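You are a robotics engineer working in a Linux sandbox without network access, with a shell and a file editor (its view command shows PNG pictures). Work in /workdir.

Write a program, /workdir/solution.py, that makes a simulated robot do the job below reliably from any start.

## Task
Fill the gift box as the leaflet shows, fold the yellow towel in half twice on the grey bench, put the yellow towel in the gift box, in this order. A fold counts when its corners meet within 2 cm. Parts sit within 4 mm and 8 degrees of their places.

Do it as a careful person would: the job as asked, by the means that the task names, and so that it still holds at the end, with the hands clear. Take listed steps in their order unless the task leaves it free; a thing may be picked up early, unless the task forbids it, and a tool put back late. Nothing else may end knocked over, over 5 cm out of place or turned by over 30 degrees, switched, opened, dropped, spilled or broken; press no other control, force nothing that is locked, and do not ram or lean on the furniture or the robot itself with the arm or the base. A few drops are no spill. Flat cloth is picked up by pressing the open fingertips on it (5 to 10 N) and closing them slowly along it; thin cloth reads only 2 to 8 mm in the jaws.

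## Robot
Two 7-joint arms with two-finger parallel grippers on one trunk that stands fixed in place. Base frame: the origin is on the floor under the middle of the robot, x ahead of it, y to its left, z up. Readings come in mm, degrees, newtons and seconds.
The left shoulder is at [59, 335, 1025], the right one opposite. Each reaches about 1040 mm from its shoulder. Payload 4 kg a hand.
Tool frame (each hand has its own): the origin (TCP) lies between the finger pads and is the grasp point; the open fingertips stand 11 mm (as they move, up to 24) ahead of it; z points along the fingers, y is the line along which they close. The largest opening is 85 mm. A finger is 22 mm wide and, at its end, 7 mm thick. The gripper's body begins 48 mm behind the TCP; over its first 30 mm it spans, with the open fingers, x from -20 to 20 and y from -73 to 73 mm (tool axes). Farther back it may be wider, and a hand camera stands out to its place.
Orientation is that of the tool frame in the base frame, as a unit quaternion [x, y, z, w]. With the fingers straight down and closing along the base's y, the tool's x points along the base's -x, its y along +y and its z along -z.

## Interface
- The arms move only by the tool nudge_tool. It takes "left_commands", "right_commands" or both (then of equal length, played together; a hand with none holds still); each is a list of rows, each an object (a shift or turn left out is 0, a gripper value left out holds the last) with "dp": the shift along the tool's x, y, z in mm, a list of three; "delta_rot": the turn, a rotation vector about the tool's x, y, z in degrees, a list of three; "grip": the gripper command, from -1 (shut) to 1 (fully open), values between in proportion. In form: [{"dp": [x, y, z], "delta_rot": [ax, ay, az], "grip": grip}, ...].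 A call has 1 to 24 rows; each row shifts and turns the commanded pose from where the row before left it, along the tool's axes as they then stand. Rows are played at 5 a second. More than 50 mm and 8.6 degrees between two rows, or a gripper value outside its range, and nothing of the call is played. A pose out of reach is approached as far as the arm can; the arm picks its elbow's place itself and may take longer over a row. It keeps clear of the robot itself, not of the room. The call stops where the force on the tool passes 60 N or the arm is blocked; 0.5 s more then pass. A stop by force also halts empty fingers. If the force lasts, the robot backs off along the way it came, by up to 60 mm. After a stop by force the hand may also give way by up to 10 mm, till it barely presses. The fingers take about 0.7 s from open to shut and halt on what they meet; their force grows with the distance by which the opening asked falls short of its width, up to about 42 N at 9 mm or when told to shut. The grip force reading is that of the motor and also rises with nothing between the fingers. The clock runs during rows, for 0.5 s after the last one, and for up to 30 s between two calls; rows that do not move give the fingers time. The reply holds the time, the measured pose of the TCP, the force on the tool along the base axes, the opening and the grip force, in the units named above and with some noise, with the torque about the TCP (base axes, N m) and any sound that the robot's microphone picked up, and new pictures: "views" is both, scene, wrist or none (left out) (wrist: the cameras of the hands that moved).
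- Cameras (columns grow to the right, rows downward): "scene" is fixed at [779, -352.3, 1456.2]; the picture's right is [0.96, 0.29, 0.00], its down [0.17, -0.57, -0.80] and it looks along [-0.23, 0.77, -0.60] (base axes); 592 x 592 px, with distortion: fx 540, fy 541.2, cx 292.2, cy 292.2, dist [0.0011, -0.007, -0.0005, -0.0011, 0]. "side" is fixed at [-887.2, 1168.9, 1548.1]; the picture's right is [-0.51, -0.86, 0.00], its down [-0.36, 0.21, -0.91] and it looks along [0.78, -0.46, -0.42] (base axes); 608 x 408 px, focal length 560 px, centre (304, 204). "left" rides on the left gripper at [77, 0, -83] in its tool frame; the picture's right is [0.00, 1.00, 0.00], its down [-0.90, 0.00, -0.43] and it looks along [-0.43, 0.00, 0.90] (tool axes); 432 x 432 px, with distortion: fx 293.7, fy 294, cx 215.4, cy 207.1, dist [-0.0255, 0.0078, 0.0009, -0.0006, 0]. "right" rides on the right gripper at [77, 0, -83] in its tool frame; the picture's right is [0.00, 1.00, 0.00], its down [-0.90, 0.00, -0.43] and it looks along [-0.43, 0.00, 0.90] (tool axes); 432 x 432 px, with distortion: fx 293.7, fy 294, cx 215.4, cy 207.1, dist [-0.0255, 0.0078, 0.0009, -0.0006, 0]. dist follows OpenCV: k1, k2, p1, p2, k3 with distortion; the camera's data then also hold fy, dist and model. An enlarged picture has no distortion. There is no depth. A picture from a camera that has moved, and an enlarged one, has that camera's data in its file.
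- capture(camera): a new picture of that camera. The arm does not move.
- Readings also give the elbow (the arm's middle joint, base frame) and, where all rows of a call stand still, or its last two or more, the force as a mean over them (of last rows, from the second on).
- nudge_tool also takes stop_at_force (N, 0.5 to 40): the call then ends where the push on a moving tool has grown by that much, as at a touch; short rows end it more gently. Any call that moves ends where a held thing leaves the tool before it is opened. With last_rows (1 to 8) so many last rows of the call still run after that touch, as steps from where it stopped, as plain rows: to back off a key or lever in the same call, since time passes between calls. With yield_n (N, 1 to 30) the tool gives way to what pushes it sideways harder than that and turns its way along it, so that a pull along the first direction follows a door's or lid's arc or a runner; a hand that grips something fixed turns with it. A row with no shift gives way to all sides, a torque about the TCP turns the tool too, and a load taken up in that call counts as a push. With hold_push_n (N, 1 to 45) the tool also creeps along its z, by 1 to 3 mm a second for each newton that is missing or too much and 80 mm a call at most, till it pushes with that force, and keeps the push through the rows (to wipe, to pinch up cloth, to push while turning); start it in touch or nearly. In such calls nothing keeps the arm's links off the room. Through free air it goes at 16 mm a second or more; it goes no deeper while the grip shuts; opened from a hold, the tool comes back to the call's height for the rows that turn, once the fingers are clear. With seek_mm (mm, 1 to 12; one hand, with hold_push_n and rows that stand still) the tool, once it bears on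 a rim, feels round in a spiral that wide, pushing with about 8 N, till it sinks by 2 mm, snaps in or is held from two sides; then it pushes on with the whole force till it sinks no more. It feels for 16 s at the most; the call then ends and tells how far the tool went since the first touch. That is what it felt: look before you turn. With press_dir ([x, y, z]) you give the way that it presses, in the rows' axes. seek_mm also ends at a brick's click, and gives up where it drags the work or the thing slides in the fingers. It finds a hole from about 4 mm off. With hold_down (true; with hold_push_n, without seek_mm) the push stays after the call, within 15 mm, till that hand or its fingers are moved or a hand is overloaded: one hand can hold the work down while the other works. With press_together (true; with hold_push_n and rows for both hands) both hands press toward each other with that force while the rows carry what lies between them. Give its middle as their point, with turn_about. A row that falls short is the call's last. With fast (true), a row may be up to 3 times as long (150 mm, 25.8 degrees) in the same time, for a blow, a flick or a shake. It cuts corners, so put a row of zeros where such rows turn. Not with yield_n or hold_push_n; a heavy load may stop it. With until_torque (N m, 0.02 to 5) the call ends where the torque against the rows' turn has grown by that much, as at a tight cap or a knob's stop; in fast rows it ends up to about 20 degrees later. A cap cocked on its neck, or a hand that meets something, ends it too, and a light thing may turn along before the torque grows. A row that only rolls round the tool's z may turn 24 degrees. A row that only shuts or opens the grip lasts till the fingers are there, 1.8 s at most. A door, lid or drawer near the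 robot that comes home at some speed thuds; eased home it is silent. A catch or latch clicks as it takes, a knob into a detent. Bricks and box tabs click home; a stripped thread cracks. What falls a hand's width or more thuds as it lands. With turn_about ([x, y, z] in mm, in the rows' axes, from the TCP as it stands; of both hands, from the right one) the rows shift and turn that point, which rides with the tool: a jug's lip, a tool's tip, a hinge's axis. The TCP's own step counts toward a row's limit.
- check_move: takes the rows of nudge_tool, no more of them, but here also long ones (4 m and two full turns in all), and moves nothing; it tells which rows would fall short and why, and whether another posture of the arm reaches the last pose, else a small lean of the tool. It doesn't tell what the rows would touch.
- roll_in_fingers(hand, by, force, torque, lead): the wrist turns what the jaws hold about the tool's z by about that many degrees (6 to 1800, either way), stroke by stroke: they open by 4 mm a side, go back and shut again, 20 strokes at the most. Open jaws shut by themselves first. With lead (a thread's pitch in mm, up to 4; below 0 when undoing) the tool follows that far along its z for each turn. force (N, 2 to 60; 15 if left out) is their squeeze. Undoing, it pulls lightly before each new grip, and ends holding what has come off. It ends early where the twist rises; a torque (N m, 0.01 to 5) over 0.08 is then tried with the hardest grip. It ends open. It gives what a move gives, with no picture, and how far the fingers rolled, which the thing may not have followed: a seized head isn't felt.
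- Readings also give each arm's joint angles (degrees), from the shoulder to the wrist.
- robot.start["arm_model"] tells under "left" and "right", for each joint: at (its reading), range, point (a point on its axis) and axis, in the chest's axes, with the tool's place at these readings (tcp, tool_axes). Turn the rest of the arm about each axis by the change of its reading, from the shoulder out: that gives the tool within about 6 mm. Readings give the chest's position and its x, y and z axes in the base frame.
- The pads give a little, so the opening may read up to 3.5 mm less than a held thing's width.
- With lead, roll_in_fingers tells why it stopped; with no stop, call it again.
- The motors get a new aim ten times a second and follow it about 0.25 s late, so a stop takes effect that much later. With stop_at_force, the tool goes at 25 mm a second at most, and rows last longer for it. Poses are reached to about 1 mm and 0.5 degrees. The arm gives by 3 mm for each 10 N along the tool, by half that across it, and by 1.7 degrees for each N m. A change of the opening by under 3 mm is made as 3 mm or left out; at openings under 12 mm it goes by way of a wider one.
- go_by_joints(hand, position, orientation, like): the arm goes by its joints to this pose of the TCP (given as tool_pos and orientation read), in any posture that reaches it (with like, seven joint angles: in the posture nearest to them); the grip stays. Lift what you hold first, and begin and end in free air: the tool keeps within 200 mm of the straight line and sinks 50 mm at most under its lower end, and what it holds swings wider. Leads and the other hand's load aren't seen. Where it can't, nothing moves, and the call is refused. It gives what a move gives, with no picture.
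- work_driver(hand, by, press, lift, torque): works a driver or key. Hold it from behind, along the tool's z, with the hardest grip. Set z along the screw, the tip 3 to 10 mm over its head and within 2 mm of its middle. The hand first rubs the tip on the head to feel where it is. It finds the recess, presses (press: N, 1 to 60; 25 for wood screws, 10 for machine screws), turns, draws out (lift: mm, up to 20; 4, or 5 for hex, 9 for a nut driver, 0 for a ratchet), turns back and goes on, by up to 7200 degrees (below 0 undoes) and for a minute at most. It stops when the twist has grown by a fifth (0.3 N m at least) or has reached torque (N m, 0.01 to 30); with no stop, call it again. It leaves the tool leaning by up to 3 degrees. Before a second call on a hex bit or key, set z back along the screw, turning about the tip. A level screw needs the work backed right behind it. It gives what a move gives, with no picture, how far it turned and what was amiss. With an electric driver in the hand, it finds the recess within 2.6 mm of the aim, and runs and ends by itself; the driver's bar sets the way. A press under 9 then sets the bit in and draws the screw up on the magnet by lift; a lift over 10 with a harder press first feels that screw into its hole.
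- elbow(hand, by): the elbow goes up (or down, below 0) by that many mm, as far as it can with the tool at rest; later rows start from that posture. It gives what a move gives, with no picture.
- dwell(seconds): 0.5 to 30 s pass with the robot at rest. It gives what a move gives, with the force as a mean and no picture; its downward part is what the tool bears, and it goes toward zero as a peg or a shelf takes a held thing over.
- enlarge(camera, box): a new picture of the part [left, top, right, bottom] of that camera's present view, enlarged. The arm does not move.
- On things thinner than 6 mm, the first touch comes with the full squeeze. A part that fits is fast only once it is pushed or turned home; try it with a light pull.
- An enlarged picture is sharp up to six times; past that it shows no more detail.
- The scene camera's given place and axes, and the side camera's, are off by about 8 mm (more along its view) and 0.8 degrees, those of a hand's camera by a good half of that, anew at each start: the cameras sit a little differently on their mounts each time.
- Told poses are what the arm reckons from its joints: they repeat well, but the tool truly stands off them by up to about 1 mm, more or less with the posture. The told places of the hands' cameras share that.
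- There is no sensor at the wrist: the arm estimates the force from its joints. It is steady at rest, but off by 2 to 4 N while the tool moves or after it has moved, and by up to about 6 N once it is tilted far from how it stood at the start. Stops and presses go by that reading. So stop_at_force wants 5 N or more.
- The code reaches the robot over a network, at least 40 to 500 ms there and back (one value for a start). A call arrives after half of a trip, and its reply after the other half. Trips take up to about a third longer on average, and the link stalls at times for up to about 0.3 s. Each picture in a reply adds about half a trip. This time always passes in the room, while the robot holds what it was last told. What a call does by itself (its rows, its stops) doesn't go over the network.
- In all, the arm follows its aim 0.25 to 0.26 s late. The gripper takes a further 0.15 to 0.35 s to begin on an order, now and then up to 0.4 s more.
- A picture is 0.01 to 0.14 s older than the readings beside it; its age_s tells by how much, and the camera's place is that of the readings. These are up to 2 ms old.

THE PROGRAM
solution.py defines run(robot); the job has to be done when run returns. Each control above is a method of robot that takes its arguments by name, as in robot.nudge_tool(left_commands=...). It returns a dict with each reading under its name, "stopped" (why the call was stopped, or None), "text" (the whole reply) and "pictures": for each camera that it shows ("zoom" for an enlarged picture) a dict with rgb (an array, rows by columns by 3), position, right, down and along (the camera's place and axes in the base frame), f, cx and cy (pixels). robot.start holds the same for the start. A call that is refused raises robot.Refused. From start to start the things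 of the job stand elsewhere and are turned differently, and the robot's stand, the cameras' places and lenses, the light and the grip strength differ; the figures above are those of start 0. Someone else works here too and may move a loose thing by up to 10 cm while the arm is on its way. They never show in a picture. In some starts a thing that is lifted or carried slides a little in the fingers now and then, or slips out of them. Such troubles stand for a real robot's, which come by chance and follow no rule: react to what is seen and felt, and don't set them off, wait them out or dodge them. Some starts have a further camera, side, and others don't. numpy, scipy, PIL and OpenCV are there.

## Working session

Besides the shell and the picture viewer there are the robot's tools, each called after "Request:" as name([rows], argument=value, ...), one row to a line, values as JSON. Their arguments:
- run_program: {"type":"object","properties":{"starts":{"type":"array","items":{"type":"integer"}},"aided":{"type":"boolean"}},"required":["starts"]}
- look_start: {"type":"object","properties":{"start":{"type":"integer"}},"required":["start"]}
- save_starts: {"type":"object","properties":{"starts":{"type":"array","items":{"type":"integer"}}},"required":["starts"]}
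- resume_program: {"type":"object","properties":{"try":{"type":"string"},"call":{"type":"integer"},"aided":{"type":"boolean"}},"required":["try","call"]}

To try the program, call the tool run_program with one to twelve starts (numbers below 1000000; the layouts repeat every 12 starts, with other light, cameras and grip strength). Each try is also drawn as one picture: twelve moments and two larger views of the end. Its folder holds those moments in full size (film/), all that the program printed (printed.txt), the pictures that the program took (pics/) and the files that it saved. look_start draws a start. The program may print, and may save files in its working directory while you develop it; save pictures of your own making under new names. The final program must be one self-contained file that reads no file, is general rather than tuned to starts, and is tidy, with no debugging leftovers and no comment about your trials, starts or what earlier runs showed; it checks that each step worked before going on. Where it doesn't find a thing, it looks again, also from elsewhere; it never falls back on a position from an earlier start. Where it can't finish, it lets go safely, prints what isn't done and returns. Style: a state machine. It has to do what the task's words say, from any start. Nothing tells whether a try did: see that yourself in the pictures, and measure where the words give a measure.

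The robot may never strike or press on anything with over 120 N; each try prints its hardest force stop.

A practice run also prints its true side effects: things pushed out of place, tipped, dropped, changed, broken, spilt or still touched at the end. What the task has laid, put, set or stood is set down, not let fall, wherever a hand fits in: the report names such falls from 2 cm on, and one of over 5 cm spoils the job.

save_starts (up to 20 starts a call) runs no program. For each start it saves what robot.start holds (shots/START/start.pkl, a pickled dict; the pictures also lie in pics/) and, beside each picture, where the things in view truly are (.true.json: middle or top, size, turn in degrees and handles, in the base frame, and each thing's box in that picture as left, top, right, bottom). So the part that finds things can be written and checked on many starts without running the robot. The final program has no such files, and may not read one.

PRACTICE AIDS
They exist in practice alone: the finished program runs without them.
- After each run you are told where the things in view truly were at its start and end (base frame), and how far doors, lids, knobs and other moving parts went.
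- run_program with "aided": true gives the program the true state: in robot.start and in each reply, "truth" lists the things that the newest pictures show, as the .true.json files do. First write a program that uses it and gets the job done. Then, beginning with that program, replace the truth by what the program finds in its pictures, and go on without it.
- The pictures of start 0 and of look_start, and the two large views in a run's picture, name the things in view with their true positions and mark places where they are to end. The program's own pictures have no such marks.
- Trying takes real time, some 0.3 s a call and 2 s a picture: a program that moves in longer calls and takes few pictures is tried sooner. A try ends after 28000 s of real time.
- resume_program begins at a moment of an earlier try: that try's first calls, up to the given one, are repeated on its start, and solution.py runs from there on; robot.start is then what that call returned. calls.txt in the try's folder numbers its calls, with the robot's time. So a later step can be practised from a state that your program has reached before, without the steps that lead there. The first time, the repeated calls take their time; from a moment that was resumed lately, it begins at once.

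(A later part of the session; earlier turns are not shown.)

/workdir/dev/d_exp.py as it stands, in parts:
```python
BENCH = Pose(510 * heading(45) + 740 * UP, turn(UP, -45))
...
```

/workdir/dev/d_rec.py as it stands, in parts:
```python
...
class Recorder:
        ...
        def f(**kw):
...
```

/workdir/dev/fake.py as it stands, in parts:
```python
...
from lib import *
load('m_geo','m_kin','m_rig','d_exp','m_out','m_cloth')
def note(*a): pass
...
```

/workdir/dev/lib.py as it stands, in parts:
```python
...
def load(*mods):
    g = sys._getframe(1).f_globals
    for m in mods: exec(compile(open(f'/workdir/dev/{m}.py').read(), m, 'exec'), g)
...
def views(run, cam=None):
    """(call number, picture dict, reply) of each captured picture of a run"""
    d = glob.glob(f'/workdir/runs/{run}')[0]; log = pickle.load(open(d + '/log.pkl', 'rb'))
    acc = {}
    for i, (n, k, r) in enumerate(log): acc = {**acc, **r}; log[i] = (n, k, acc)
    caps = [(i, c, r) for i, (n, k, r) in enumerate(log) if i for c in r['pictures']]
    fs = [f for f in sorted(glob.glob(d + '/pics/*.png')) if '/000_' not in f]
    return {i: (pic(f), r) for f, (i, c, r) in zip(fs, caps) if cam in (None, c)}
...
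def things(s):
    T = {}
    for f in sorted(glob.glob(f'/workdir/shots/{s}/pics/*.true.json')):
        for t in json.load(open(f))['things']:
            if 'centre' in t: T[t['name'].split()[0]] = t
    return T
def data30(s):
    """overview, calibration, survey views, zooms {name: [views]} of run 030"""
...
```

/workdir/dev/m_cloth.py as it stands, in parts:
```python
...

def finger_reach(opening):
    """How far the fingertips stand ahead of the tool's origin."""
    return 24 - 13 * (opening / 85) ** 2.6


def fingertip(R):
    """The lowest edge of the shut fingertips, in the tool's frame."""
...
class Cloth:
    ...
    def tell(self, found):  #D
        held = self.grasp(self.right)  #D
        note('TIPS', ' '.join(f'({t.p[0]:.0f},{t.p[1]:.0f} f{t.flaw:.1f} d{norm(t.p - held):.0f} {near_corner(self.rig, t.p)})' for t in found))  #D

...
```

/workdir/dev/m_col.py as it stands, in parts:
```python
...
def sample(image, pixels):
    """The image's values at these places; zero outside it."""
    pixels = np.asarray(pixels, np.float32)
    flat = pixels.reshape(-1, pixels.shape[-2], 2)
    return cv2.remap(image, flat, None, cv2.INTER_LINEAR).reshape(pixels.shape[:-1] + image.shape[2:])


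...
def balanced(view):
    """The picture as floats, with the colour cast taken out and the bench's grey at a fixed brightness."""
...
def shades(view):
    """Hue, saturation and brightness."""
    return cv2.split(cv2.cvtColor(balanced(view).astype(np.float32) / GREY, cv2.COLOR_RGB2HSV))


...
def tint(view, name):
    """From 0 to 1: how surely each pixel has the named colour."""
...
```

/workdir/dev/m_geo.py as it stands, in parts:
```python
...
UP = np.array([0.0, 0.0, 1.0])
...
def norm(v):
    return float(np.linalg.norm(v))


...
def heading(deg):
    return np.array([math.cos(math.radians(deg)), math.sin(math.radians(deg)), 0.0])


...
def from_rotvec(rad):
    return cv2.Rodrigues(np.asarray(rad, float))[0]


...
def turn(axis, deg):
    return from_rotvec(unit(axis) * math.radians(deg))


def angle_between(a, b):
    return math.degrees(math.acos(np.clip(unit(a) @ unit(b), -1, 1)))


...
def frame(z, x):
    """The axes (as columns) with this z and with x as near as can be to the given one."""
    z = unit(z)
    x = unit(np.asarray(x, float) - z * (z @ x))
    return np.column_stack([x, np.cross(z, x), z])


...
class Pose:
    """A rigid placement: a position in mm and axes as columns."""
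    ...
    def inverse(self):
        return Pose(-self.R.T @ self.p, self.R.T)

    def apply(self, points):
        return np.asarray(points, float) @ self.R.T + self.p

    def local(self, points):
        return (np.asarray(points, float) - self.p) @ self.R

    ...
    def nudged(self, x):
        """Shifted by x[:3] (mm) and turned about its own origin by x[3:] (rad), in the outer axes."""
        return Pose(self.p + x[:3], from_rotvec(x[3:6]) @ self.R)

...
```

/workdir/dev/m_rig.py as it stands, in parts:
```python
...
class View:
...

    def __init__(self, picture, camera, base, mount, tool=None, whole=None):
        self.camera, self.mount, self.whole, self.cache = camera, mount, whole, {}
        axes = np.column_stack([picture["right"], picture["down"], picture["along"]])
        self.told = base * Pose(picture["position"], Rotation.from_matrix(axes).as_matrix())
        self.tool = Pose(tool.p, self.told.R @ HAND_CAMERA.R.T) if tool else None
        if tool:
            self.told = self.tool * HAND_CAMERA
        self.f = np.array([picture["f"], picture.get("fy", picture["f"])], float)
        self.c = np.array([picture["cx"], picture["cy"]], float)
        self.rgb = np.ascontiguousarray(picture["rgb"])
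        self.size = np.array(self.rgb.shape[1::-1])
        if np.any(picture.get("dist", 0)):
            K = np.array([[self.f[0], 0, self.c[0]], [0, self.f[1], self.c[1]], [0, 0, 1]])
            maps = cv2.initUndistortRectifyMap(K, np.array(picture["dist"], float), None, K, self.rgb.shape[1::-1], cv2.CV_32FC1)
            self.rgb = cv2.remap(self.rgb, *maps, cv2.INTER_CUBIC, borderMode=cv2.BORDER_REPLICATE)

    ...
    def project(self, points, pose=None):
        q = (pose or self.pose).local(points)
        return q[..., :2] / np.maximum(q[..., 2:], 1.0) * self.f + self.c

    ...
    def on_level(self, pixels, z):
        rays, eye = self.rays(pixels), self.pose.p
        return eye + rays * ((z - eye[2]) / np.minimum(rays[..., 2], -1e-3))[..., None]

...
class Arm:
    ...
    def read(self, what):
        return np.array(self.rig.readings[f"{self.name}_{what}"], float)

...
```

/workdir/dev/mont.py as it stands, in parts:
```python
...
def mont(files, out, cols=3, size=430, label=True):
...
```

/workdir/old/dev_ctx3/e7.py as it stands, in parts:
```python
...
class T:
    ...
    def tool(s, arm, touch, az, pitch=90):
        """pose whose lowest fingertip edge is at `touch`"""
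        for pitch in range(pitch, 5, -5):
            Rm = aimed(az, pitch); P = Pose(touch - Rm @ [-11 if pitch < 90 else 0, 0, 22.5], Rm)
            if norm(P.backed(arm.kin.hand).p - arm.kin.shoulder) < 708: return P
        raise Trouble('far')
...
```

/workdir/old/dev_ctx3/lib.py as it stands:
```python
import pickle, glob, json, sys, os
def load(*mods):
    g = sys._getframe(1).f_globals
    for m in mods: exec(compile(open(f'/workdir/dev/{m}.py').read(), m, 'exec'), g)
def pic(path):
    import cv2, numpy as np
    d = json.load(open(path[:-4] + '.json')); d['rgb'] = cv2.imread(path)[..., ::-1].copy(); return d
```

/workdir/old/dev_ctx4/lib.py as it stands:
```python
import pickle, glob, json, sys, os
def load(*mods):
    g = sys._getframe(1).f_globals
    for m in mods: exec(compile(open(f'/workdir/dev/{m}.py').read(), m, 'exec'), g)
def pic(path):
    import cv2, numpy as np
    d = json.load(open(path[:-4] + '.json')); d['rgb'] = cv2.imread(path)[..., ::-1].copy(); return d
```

View /workdir/v/a.png

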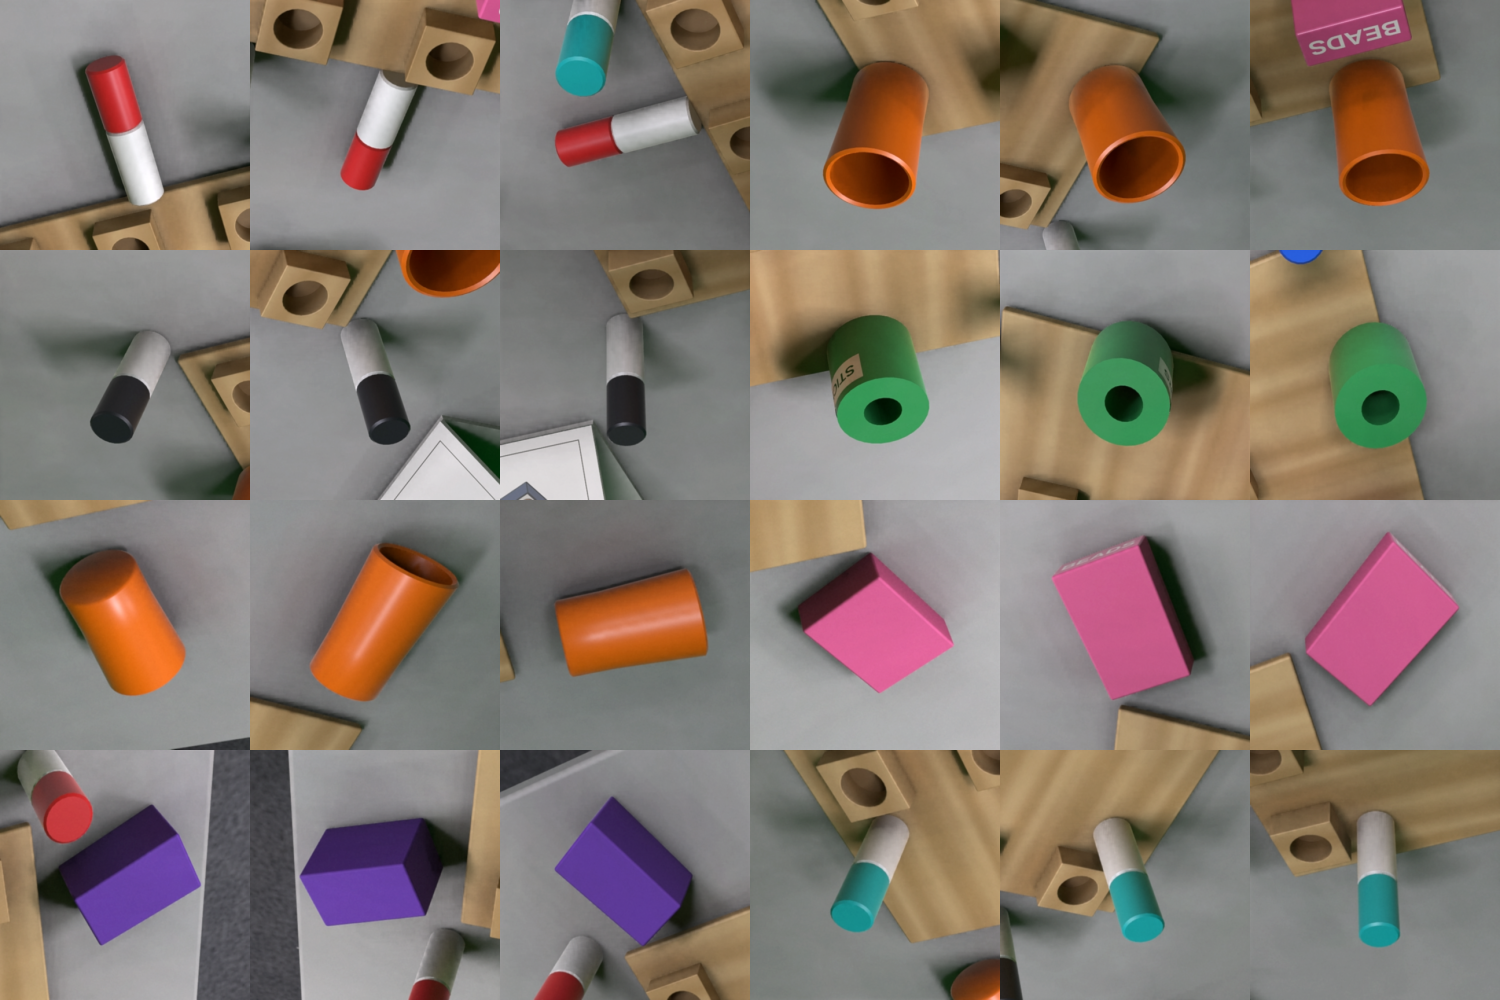

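View /workdir/v/b.png

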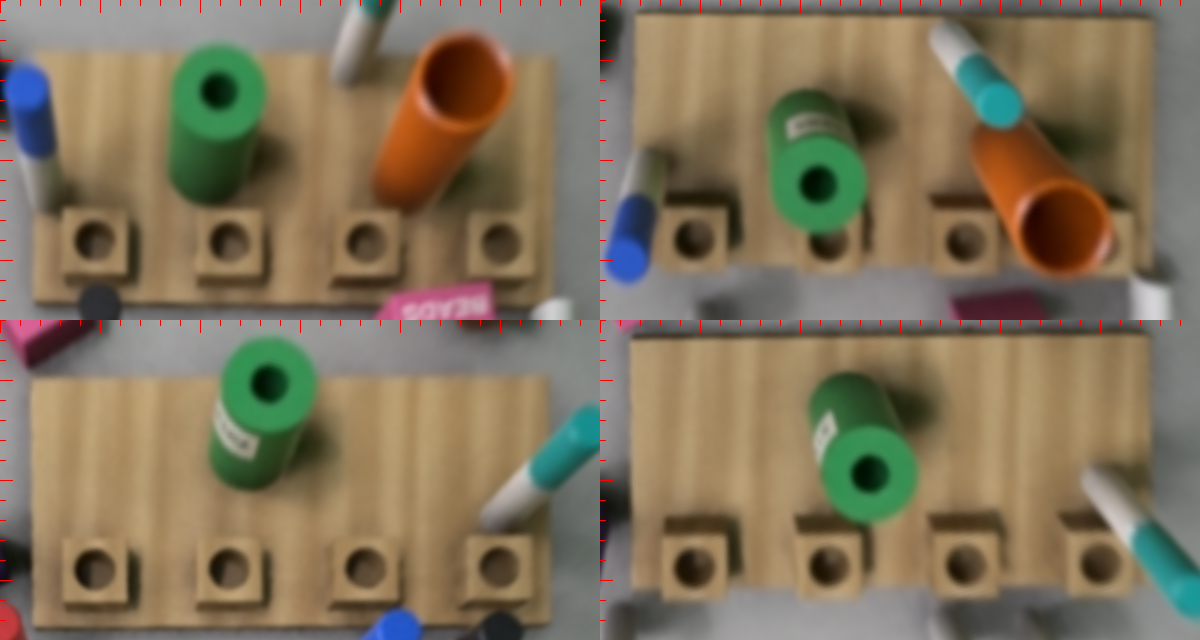

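```bash
cd /workdir/dev; cat > m_part.py <<'E'


# ---------------------------------------------------------------- solids

class Solid:
    """A block, or with `foot` (its lower diameter) a round body, about its middle."""

    def __init__(self, size, foot=None):
        self.half, self.foot = np.array(size, float) / 2, foot

    def radius(self, z):
        return self.half[0] + (self.foot / 2 - self.half[0]) * np.clip(0.5 - z / (2 * self.half[2]), 0, 1)

    def distance(self, q):
        """How far these points, in the solid's own frame, are outside it."""
        if self.foot:
            d = np.stack([np.hypot(q[..., 0], q[..., 1]) - self.radius(q[..., 2]), np.abs(q[..., 2]) - self.half[2]], axis=-1)
        else:
            d = np.abs(q) - self.half
        return np.linalg.norm(np.maximum(d, 0), axis=-1) + np.minimum(d.max(axis=-1), 0)

    def skin(self, step):
        """Points spread evenly over the surface, and at each the outward normal times the area it stands for."""
        def spread(low, high, shift=0.5):
            count = max(1, round((high - low) / step))
            return low + (np.arange(count) + shift) * (high - low) / count, (high - low) / count

        points, areas, h = [], [], self.half
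        if self.foot:
            heights, dz = spread(-h[2], h[2])
            rings = [(self.radius(z), z, dz, 0.0) for z in heights]
            for end in (-1, 1):
                radii, dr = spread(0, self.radius(end * h[2]))
                rings += [(r, end * h[2], 0.0, end * dr) for r in radii]
            for i, (r, z, side, face) in enumerate(rings):
                arcs, ds = spread(0, 2 * math.pi * r, 0.618 * i % 1)
                out = np.column_stack([np.cos(arcs / r), np.sin(arcs / r), 0 * arcs])
                points.append(r * out + z * UP)
                areas.append(ds * (side * (out - UP * (h[0] - self.foot / 2) / (2 * h[2])) + face * UP))
        else:
            for i, j, k in ((0, 1, 2), (1, 2, 0), (2, 0, 1)):
                (u, du), (v, dv) = spread(-h[j], h[j]), spread(-h[k], h[k])
                for end in (-1, 1):
                    face = np.full((len(u) * len(v), 3), end * h[i])
                    face[:, j], face[:, k] = np.repeat(u, len(v)), np.tile(v, len(u))
                    points.append(face), areas.append(np.tile(np.eye(3)[i] * end * du * dv, (len(face), 1)))
        return np.vstack(points), np.vstack(areas)

    def corners(self):
        if self.foot:
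            return np.array([heading(a) * self.radius(z) + z * UP for z in (-self.half[2], self.half[2]) for a in range(0, 360, 10)])
        return np.array([[a, b, c] for c in (-1, 1) for a, b in ((-1, -1), (1, -1), (1, 1), (-1, 1))]) * self.half


class Part:
    """One of the things for the box; `paint` is the piece of it that has its colour, with its middle `lift` mm up."""

    def __init__(self, colour, title, solid, paint=None, lift=0.0):
        self.colour, self.title, self.solid, self.paint, self.lift = colour, title, solid, paint or solid, lift
        step = math.sqrt(np.abs(self.paint.skin(3.0)[1]).sum()) / 30
        self.skins = [self.paint.skin(s) for s in (2.2 * step, step)]


def face_paint_stick(colour):
    return Part(colour, f"{colour} face paint stick", Solid((19, 19, 70), 19), Solid((18, 18, 32), 18), 19.0)


# In the order in which the leaflet has them go in.
PARTS = [Part("green", "sticker roll", Solid((43, 43, 46), 43)), Part("orange", "souvenir cup", Solid((42, 42, 62), 36)),
         Part("pink", "bead box", Solid((44, 20, 60))), Part("purple", "pin box", Solid((40, 30, 50))),
         *map(face_paint_stick, ("blue", "red", "teal", "black"))]


# ---------------------------------------------------------------- seeing the parts

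def painted(view, corner_sets, margin):
    """The pixels that these convex bodies cover, widened by `margin` pixels."""
    mask = np.zeros(view.rgb.shape[:2], np.uint8)
    for corners in corner_sets:
        hull = cv2.convexHull(np.clip(view.project(corners), -4000, 4000).round().astype(np.int32))
        cv2.fillConvexPoly(mask, hull, 1)
        cv2.polylines(mask, [hull], True, 1, 1 + 2 * round(margin))
    return mask > 0


@cached
def behind_fingers(view):
    if view.tool is None:
        return np.zeros(view.rgb.shape[:2], bool)
    return painted(view, [view.tool.apply(piece) for piece in finger_pieces(view.opening)], view.f[0] / 60)


@cached
def off_bench(view):
    x, y, _ = np.moveaxis(view.on_level(np.stack(np.meshgrid(*map(np.arange, view.size)), axis=-1), 0.0), 2, 0)
    return (x < BENCH_LEFT + 8) | (y < 8) | (y > 770)


@cached
def evidence(view, colour):
    """1 where a pixel has the colour, -1 where it shows something behind it, near 0 where it cannot tell."""
    own = tint(view, colour)
    others = np.maximum.reduce([tint(view, part.colour) for part in PARTS if part.colour not in (colour, "black")])
    told = own - (1 - own) * (1 - 0.8 * others)
    if colour in ("black", "green"):
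        told[off_bench(view)] = np.minimum(told[off_bench(view)], -0.05)
    told[behind_fingers(view)] = 0
    return told


def coverage(views, part, p, R, fine=True):
    """For each of these places of the part's painted piece, the evidence summed over its picture (mm2, in each view)."""
    points, areas = (a.astype(np.float32) for a in part.skins[fine])
    found = []
    for view in views:
        camera = view.pose
        turned, middle = (camera.R.T @ R).astype(np.float32), camera.local(p).astype(np.float32)
        q = points @ turned.transpose(0, 2, 1) + middle[:, None]
        depth = np.maximum(q[..., 2], 20)
        facing = -(np.einsum("mi,mij->mj", middle, turned) @ areas.T + (areas * points).sum(axis=1))
        pixels = q[..., :2] / depth[..., None] * view.f.astype(np.float32) + view.c.astype(np.float32)
        weight = np.maximum(facing, 0) * (np.median(depth[:, 0]) ** 2 / depth ** 3)
        found.append((weight * sample(evidence(view, part.colour), pixels)).sum(axis=1))
    return np.array(found)


def settle(views, part, pose, shift, spin, rounds=14, count=90):
    """The best place near this one for the painted piece; `shift` (mm) and `spin` (deg) are the spreads by axis."""
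    random, spread = np.random.default_rng(0), np.r_[np.broadcast_to(shift, 3), np.radians(np.broadcast_to(spin, 3))]
    mean, root = np.zeros(6), np.diag(spread)
    for i in range(rounds):
        x = mean + random.standard_normal((count, 6)) @ root.T
        score = coverage(views, part, pose.p + x[:, :3], Rotation.from_rotvec(x[:, 3:]).as_matrix() @ pose.R, i > rounds / 3).sum(axis=0)
        best = x[np.argsort(-score)[:count // 6]]
        scatter = 0.7 * (best - mean).T @ (best - mean) / len(best) + 0.3 * root @ root.T
        mean, root = best.mean(axis=0), np.linalg.cholesky(scatter + 1e-12 * np.eye(6))
    pose = pose.nudged(mean)
    return float(coverage(views, part, pose.p[None], pose.R[None]).sum()), pose


def resting_turns(part):
    """The ways in which the part may stand or lie."""
    faces = [np.eye(3), turn([0, 1, 0], 90), turn([1, 0, 0], 90)]
    if part.solid.foot:
        return np.array([faces[0], *(turn(UP, a) @ turn([0, 1, 0], tilt) for tilt, step in ((20, 60), (90, 15)) for a in range(0, 360, step))])
    return np.array([turn(UP, a) @ face for face in faces for a in range(0, 180, 15)])


def blobs(views, part, low, high, count=2):
    """The middles of the places within this region that have the part's colour in all views."""
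    grid = np.stack(np.meshgrid(*(np.arange(a, b, 6.0) for a, b in zip(low, high)), indexing="ij"), axis=-1)
    votes = np.array([sample(evidence(view, part.colour), view.project(grid)) for view in views])
    solid = ((np.maximum(votes, 0).sum(axis=0) > 1.3) & (votes.min(axis=0) > -0.5)) * votes.sum(axis=0)
    size = part.paint.half.mean() / 10
    score = ndimage.gaussian_filter(solid, size, mode="constant") - ndimage.gaussian_filter(solid, 2 * size, mode="constant")
    peaks = (score == ndimage.maximum_filter(score, 9)) & (score > 0.1)
    return grid[peaks][np.argsort(-score[peaks])[:count]]


def first_fit(views, part, middle):
    """The pose of the painted piece near this point, with no guess at how it is turned, and its score."""
    turns = resting_turns(part)
    shifts = np.array([[x, y, z] for x in (-6, 0, 6) for y in (-6, 0, 6) for z in (-8, 0, 8)], float)
    scores = coverage(views, part, np.tile(middle + shifts, (len(turns), 1)), np.repeat(turns, len(shifts), axis=0), False)
    scores = scores.sum(axis=0).reshape(len(turns), -1)
    starts = []
    for i in np.argsort(-scores.max(axis=1)):
        if len(starts) < 3 and all(abs(turns[i][:, 2] @ s.R[:, 2]) < 0.8 or not part.solid.foot and abs(turns[i][:, 0] @ s.R[:, 0]) < 0.8
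                                   for s in starts):
            starts.append(Pose(middle + shifts[scores[i].argmax()], turns[i]))
    return max((settle(views, part, start, 4.0, 9.0, 10, 60) for start in starts), key=lambda fit: fit[0])
E
cat > m_hand.py <<'E'


# ---------------------------------------------------------------- the hand's shape

def finger_reach(opening):
    """How far the fingertips stand ahead of the tool's origin."""
    return 24 - 13 * (opening / 85) ** 2.6


def finger_pieces(opening):
    """The corners of convex pieces that hold the fingers, their links and the palm, in the tool's frame."""
    w, reach = opening / 2, finger_reach(opening)
    sections = [(11, w, w + 7.5, reach), (11, w, w + 14, reach - 37), (14, w - 4, w + 32, reach - 46), (20, 8, max(w + 32, 62), -65), (20, 0, 66, -90)]
    rings = [np.array([[a * x, y, z] for a, y in ((-1, near), (1, near), (1, far), (-1, far))]) for x, near, far, z in sections]
    fingers = [np.vstack(pair) * [1, side, 1] for pair in zip(rings, rings[1:]) for side in (-1, 1)]
    return fingers + [Solid((40, 76, 42)).corners() - 69 * UP]
E
python3 - <<'E'
import re
s=open('/workdir/dev/m_rig.py').read()
s=s.replace("def __init__(self, picture, camera, base, mount, tool=None, whole=None):\n        self.camera, self.mount, self.whole, self.cache = camera, mount, whole, {}",
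"def __init__(self, picture, camera, base, mount, tool=None, whole=None, opening=85.0):\n        self.camera, self.mount, self.whole, self.opening, self.cache = camera, mount, whole, opening, {}")
open('/workdir/dev/m_rig.py','w').write(s)
s=open('/workdir/dev/m_cloth.py').read()
s=s.replace('''def finger_reach(opening):
    """How far the fingertips stand ahead of the tool's origin."""
    return 24 - 13 * (opening / 85) ** 2.6


''','')
open('/workdir/dev/m_cloth.py','w').write(s)
E
sed -i "s/'d_exp','m_out','m_cloth'/'d_exp','m_col','m_out','m_box','m_part','m_hand','m_cloth'/" fake.py
cat > t_p.py <<'E'
from lib import *
import time
load('m_geo','m_kin','m_rig','d_exp','m_col','m_out','m_box','m_part','m_hand'); from mont import mont
BENCH_LEFT=-510
M=pickle.load(open('mounts030.pkl','rb')); base=BENCH.inverse(); ims=[]; F={}
for s in map(int,sys.argv[1:]):
    O,C,S,Z=data30(s); S[0].mount[:]=M[s]; T=things(s)
    for part in PARTS:
        t0=time.time(); t=T[part.colour]; c=base.apply(t['centre']); z=[v for v in Z[[k for k in Z if k.startswith(part.colour)][0]]]
        bl=blobs(S,part,(-520,-40,4),(-60,420,95)); t1=time.time()
        if not len(bl): print(s,part.colour,'NONE'); continue
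        fits=[first_fit(S,part,b) for b in bl]; sc,P=max(fits,key=lambda f:f[0]); t2=time.time()
        sc2,Q=settle(z,part,P,1.5,4.0,16); t3=time.time(); F[s,part.colour]=Q
        mid=[Q.apply([0,0,k*part.lift])-c for k in(1,-1)]; 
        print(s,f'{part.colour:7s}',[round(f[0]) for f in fits],round(sc2),min(mid,key=norm).round(1),f"tilt {angle_between(P.R[:,2],UP):.1f} {angle_between(Q.R[:,2],UP):.1f} true {t['tilt']}  d {norm(P.p-Q.p):.1f} t {t1-t0:.1f} {t2-t1:.1f} {t3-t2:.1f}")
        for v in z:
            e=evidence(v,part.colour); im=(0.6*np.clip(balanced(v),0,255)[...,::-1]+np.dstack([0*e,np.maximum(e,0)*100,np.maximum(-e,0)*60])).astype(np.uint8).copy()
            cv2.polylines(im,[cv2.convexHull((v.project(Q.apply(part.paint.corners()))*16).astype(np.int32))],True,(255,255,255),1,cv2.LINE_AA,4); ims.append(im[60:-60,60:-60])
mont(ims[:48],'/workdir/v/a.png',12,150); pickle.dump({k:(v.p,v.R) for k,v in F.items()},open('fits030.pkl','wb'))
E
python3 t_p.py 2 9 0 4 6 8
```

```text
2 green   [6017] 6477 [-1.3 -1.1  2. ] tilt 1.0 2.6 true 0  d 0.5 t 0.6 0.4 0.5
2 orange  [7617] 8214 [0.3 0.7 1.2] tilt 1.3 0.8 true 0  d 2.0 t 0.1 0.4 0.4
2 pink    [6709] 6840 [-0.3  0.1  1.2] tilt 2.0 0.9 true 0  d 1.7 t 0.0 0.4 0.4
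2 purple  [7399] 7381 [ 0.8 -0.7 -0.1] tilt 14.9 19.1 true 16  d 2.5 t 0.0 0.4 0.5
2 blue    [1655] 1720 [-1.8 -1.5  2.3] tilt 1.9 2.0 true 0  d 0.7 t 0.0 0.3 0.4
2 red     [1276, -124] 1335 [ 4.8 -4.4 11.6] tilt 115.3 115.0 true 90  d 0.5 t 0.0 0.6 0.4
2 teal    [1501] 1590 [-0.4 -0.4  1.5] tilt 0.9 0.8 true 0  d 0.2 t 0.1 0.3 0.4
2 black   [1383, 1271] 1707 [1.1 1.9 1.3] tilt 5.8 3.2 true 0  d 1.8 t 0.1 0.7 0.7
9 green   [4770, 3439] 5227 [ 0.2 -0.2  1.1] tilt 1.8 1.3 true 0  d 0.3 t 0.5 0.9 0.5
9 orange  [7123] 7485 [-0.9  0.2 -0. ] tilt 91.4 91.9 true 88  d 1.6 t 0.1 0.3 0.4
9 pink    [8708] 8365 [-0.1 -1.6  2.7] tilt 87.4 88.1 true 90  d 0.4 t 0.0 0.4 0.4
9 purple  [8141] 7717 [ 0.4 -1.9  6.2] tilt 93.0 90.7 true 90  d 2.6 t 0.1 0.5 0.5
9 blue    [1720] 1726 [1.2 0.  0.9] tilt 0.9 0.9 true 0  d 1.0 t 0.1 0.3 0.3
9 red     [1621] 1732 [ 1.5 -1.6  2.7] tilt 3.3 0.9 true 0  d 1.2 t 0.0 0.3 0.4
9 teal    [1782] 1797 [0.6 1.6 1.4] tilt 2.8 1.8 true 0  d 0.7 t 0.0 0.4 0.4
9 black   [1181, 1430] 0 [-356.6  -77.8  -26.2] tilt 101.4 104.1 true 0  d 1.0 t 0.1 0.7 0.4
0 green   [5383] 5654 [-1.2 -0.   2.8] tilt 1.2 3.6 true 0  d 1.3 t 0.4 0.3 0.4
0 orange  [7636] 8010 [-1.  -0.1  2.5] tilt 0.3 0.9 true 0  d 3.1 t 0.1 0.4 0.4
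0 pink    [7029] 6885 [-0.6  0.3  2.3] tilt 1.8 0.6 true 0  d 1.5 t 0.0 0.4 0.5
0 purple  [7461] 7709 [-1.6 -1.5  2.3] tilt 90.8 90.3 true 90  d 1.3 t 0.1 0.5 0.4
0 blue    [1548] 1645 [-0.2 -0.8  2.8] tilt 1.8 2.5 true 0  d 1.3 t 0.0 0.3 0.4
0 red     [1196, -104] 1269 [ 5.7 -7.6 15.2] tilt 59.3 61.6 true 90  d 1.1 t 0.0 0.8 0.4
0 teal    [1521] 1637 [-1.4  0.3  3.4] tilt 1.6 1.4 true 0  d 1.4 t 0.0 0.4 0.4
0 black   [1102, 588] 1510 [ 0.1 -0.   1.2] tilt 7.5 1.8 true 0  d 2.2 t 0.0 0.7 0.6
4 green   [4765] 5209 [-0.7 -1.9  3.3] tilt 1.2 0.4 true 0  d 1.3 t 0.5 0.5 0.5
4 orange  [7079] 7524 [-0.3 -0.   2.5] tilt 0.8 0.9 true 0  d 2.8 t 0.1 0.4 0.4
4 pink    [6901] 6803 [-1.5 -0.2  1.5] tilt 0.6 0.3 true 0  d 0.5 t 0.1 0.5 0.5
4 purple  [7785] 7457 [ 0.9 -1.   4.3] tilt 88.9 88.7 true 90  d 2.6 t 0.1 0.5 0.5
4 blue    [1707, 1405] 1735 [-0.1 -1.9  2.5] tilt 1.6 0.6 true 0  d 0.2 t 0.1 0.8 0.3
4 red     [1663, -87] 1715 [-0.5  0.1  3.1] tilt 1.1 0.6 true 0  d 1.1 t 0.0 0.7 0.4
4 teal    [1382] 1358 [ 3.3 -1.3 13.2] tilt 113.7 115.9 true 90  d 0.5 t 0.0 0.4 0.4
4 black   [1556, 1375] 1805 [-1.7  0.6  1.5] tilt 5.7 0.3 true 0  d 1.4 t 0.1 0.7 0.4
6 green   [4370] 4534 [ 0.  -1.9  1.3] tilt 18.9 21.1 true 21  d 0.8 t 0.4 0.3 0.4
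6 orange  [7253] 7540 [0.8 1.  2.9] tilt 2.8 2.1 true 0  d 2.4 t 0.1 0.3 0.4
6 pink    [6470] 6297 [-1.   0.2  1.9] tilt 0.5 0.7 true 0  d 0.7 t 0.0 0.4 0.4
6 purple  [5909] 5472 [-1.6 -1.4  1.1] tilt 14.1 12.1 true 14  d 3.0 t 0.1 0.4 0.4
6 blue    [1710] 1723 [0.2 1.5 2.4] tilt 0.4 1.4 true 0  d 0.5 t 0.0 0.3 0.4
6 red     [1629, -41] 1670 [1.  0.1 1.8] tilt 1.2 2.2 true 0  d 0.4 t 0.0 0.7 0.4
6 teal    [1423] 1478 [-0.7 -0.9  3.1] tilt 0.6 2.6 true 0  d 0.9 t 0.0 0.3 0.3
6 black   [1055, 974] 1157 [-1.6 -0.3  3. ] tilt 4.1 1.9 true 0  d 2.9 t 0.1 0.7 0.4
8 green   [3799] 4410 [-3.5 -4.5  3.8] tilt 15.2 16.1 true 14  d 1.5 t 0.4 0.4 0.5
8 orange  [7144] 7407 [ 0.5 -1.1  3.2] tilt 0.9 1.1 true 0  d 2.2 t 0.1 0.4 0.3
8 pink    [8315] 8238 [ 2.2 -5.5  3.7] tilt 93.2 91.6 true 90  d 1.2 t 0.1 0.4 0.5
8 purple  [7359] 7159 [-3.4 -0.6  6.4] tilt 85.5 89.4 true 90  d 2.1 t 0.1 0.4 0.4
8 blue    [1573] 1651 [-3.  -2.9  3.4] tilt 2.0 0.8 true 0  d 1.0 t 0.0 0.4 0.3
8 red     [1647, 116] 1652 [ 1.4 -2.1  4. ] tilt 0.4 2.0 true 0  d 1.4 t 0.0 0.6 0.4
8 teal    [1480] 1512 [-2.5 -1.   3.3] tilt 1.3 1.2 true 0  d 0.7 t 0.0 0.3 0.4
8 black   [1403, 1354] 1604 [1.8 0.6 3.3] tilt 4.5 1.6 true 0  d 3.4 t 0.1 0.7 0.5
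```

View /workdir/v/a.png

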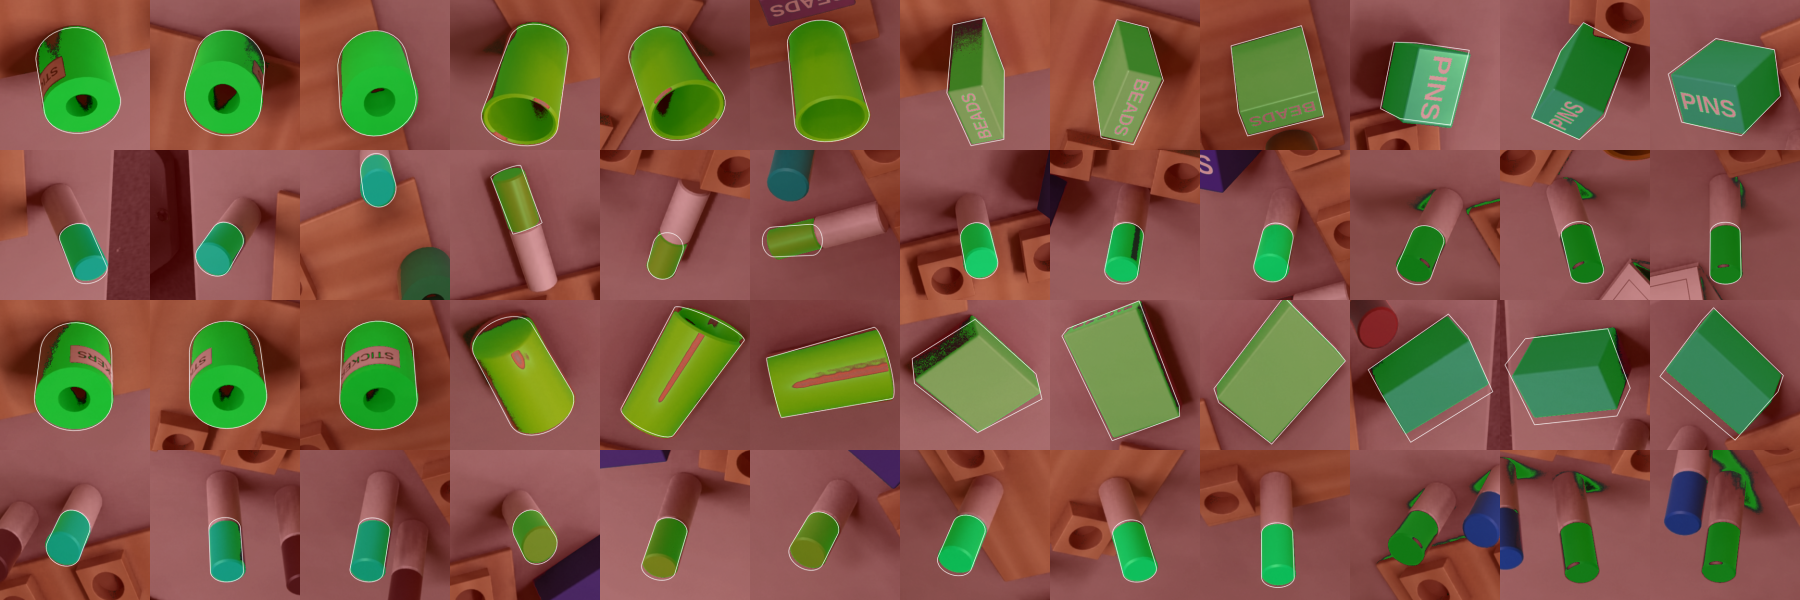

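```bash
cd /workdir/dev; cat > t_q.py <<'E'
from lib import *
load('m_geo','m_kin','m_rig','d_exp','m_col','m_out','m_box','m_part','m_hand'); from mont import mont
BENCH_LEFT=-510
M=pickle.load(open('mounts030.pkl','rb')); base=BENCH.inverse(); ims=[]; F=pickle.load(open('fits030.pkl','rb'))
for s in (0,2,4,6,8,9):
    O,C,S,Z=data30(s); S[0].mount[:]=M[s]; c=base.apply(things(s)['black']['centre'])+[0,0,19]
    out=''
    for v in Z[[k for k in Z if k.startswith('black')][0]]:
        m=ndimage.binary_erosion(painted(v,[PARTS[7].paint.corners()+c],0),iterations=10); h,sa,va=shades(v)
        out+=f" | v {np.percentile(va[m],[5,50,95]).round(2)} s {np.percentile(sa[m],[5,50,95]).round(2)}"
    print(s,out)
    if s in(9,6,4):
        for v in S:
            e=evidence(v,'black'); ims.append((0.6*np.clip(balanced(v),0,255)[...,::-1]+np.dstack([0*e,np.maximum(e,0)*150,np.maximum(-e,0)*60])).astype(np.uint8))
mont(ims,'/workdir/v/a.png',5,330)
E
python3 t_q.py
```

```text
0  | v [0.26 0.33 0.35] s [0.02 0.1  0.13] | v [0.18 0.23 0.29] s [0.03 0.14 0.33] | v [0.24 0.27 0.35] s [0.03 0.1  0.18]
2  | v [0.23 0.26 0.35] s [0.02 0.07 0.18] | v [0.19 0.24 0.45] s [0.02 0.08 0.16] | v [0.2  0.25 0.5 ] s [0.05 0.08 0.13]
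4  | v [0.19 0.22 0.61] s [0.02 0.08 0.18] | v [0.22 0.26 0.3 ] s [0.05 0.07 0.16] | v [0.21 0.24 0.5 ] s [0.03 0.07 0.23]
6  | v [0.24 0.26 0.34] s [0.07 0.24 0.46] | v [0.19 0.3  0.37] s [0.06 0.11 0.36] | v [0.28 0.3  0.48] s [0.05 0.11 0.15]
8  | v [0.22 0.26 0.32] s [0.09 0.16 0.26] | v [0.24 0.26 0.62] s [0.02 0.07 0.15] | v [0.19 0.22 0.38] s [0.02 0.09 0.31]
9  | v [0.22 0.27 0.39] s [0.02 0.1  0.16] | v [0.22 0.25 0.48] s [0.03 0.14 0.36] | v [0.21 0.24 0.33] s [0.03 0.11 0.29]
```

View /workdir/v/a.png

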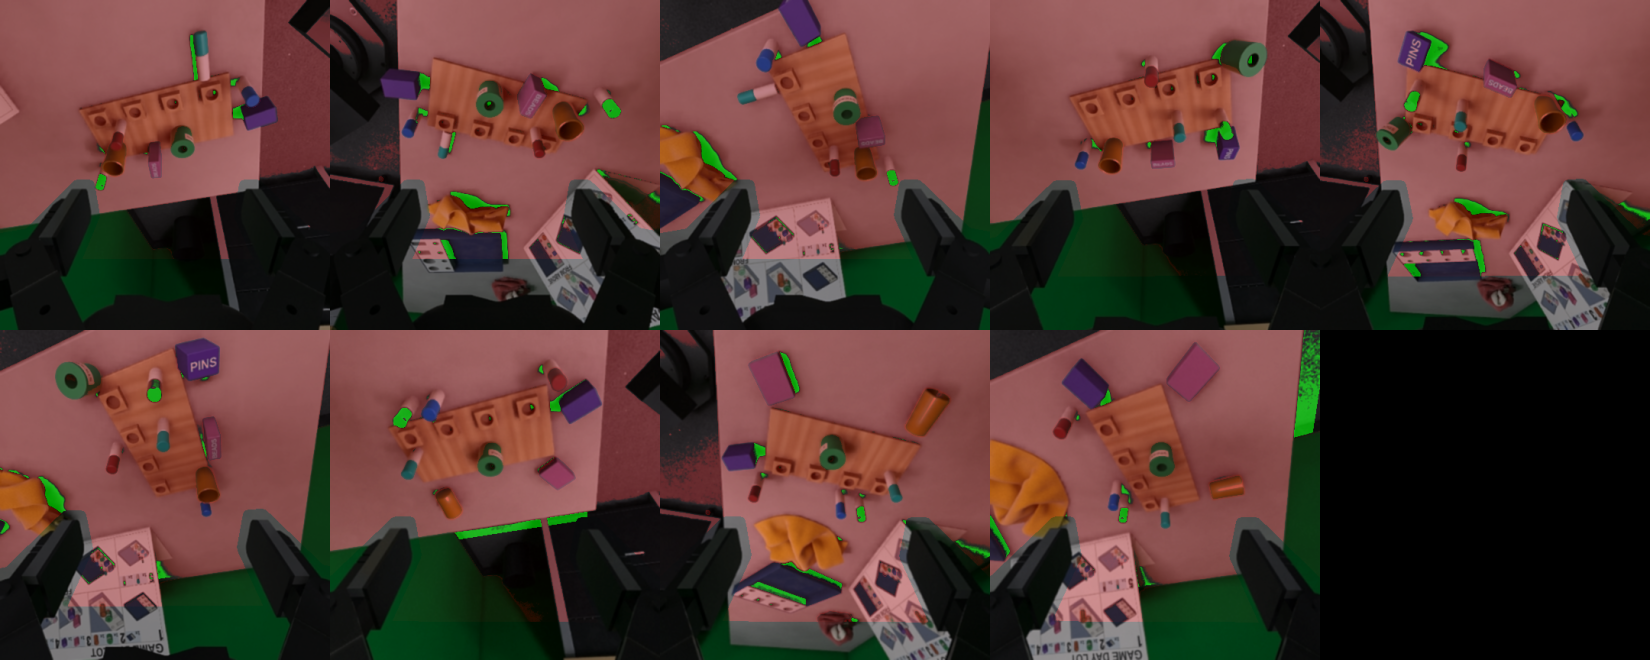

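```bash
cd /workdir/dev; cat > t_q2.py <<'E'
from lib import *
load('m_geo','m_kin','m_rig','d_exp'); base=BENCH.inverse(); from mont import mont
for s in range(20):
    for t in json.load(open(f'/workdir/shots/{s}/pics/000_scene.true.json'))['things']:
        if t['name']=='grey bench': c=base.apply(t['top']); print(s,c.round(),t['size'],t['yaw'],round(c[0]-t['size'][0]/2),round(c[1]-t['size'][1]/2),end=' | ')
    print(pickle.load(open(f'/workdir/shots/{s}/start.pkl','rb'))['chest position'])
mont([f'/workdir/shots/{s}/pics/000_scene.png' for s in range(12)],'/workdir/v/a.png',6,240,False)
E
python3 t_q2.py
```

```text
0 [390. 390.   0.] [1800.0, 780.0] -45.0 -510 0 | [-0.0, -0.1, 1024.8]
1 [441. 390.   0.] [1800.0, 780.0] -45.0 -459 0 | [-0.1, -0.0, 1024.8]
2 [340. 390.   0.] [1800.0, 780.0] -45.0 -560 0 | [-0.1, -0.1, 1024.8]
3 [390. 390.   0.] [1800.0, 780.0] -45.0 -510 0 | [-0.1, -0.0, 1024.9]
4 [340. 390.   0.] [1800.0, 780.0] -45.0 -560 0 | [0.0, -0.0, 1024.7]
5 [390. 390.   0.] [1800.0, 780.0] -45.0 -510 0 | [0.1, -0.1, 1024.9]
6 [390. 390.   0.] [1800.0, 780.0] -45.0 -510 0 | [0.1, 0.1, 1024.9]
7 [390. 390.   0.] [1800.0, 780.0] -45.0 -510 0 | [-0.2, -0.1, 1024.7]
8 [290. 389.   0.] [1800.0, 780.0] -45.0 -610 -1 | [-0.1, -0.2, 1024.8]
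9 [441. 390.   0.] [1800.0, 780.0] -45.0 -459 0 | [0.0, -0.0, 1024.8]
10 [340. 390.   0.] [1800.0, 780.0] -45.0 -560 0 | [-0.1, -0.0, 1024.7]
11 [390. 390.   0.] [1800.0, 780.0] -45.0 -510 0 | [0.0, 0.0, 1024.7]
12 [390. 390.   0.] [1800.0, 780.0] -45.0 -510 0 | [-0.1, 0.2, 1024.8]
13 [441. 390.   0.] [1800.0, 780.0] -45.0 -459 0 | [0.0, -0.1, 1024.9]
14 [340. 390.   0.] [1800.0, 780.0] -45.0 -560 0 | [0.1, -0.1, 1024.8]
15 [390. 390.   0.] [1800.0, 780.0] -45.0 -510 0 | [0.1, -0.1, 1024.6]
16 [340. 390.   0.] [1800.0, 780.0] -45.0 -560 0 | [0.1, 0.1, 1025.0]
17 [390. 390.   0.] [1800.0, 780.0] -45.0 -510 0 | [-0.2, 0.1, 1024.8]
18 [390. 390.   0.] [1800.0, 780.0] -45.0 -510 0 | [-0.1, 0.1, 1024.8]
19 [390. 390.   0.] [1800.0, 780.0] -45.0 -510 0 | [-0.0, -0.0, 1024.8]
```

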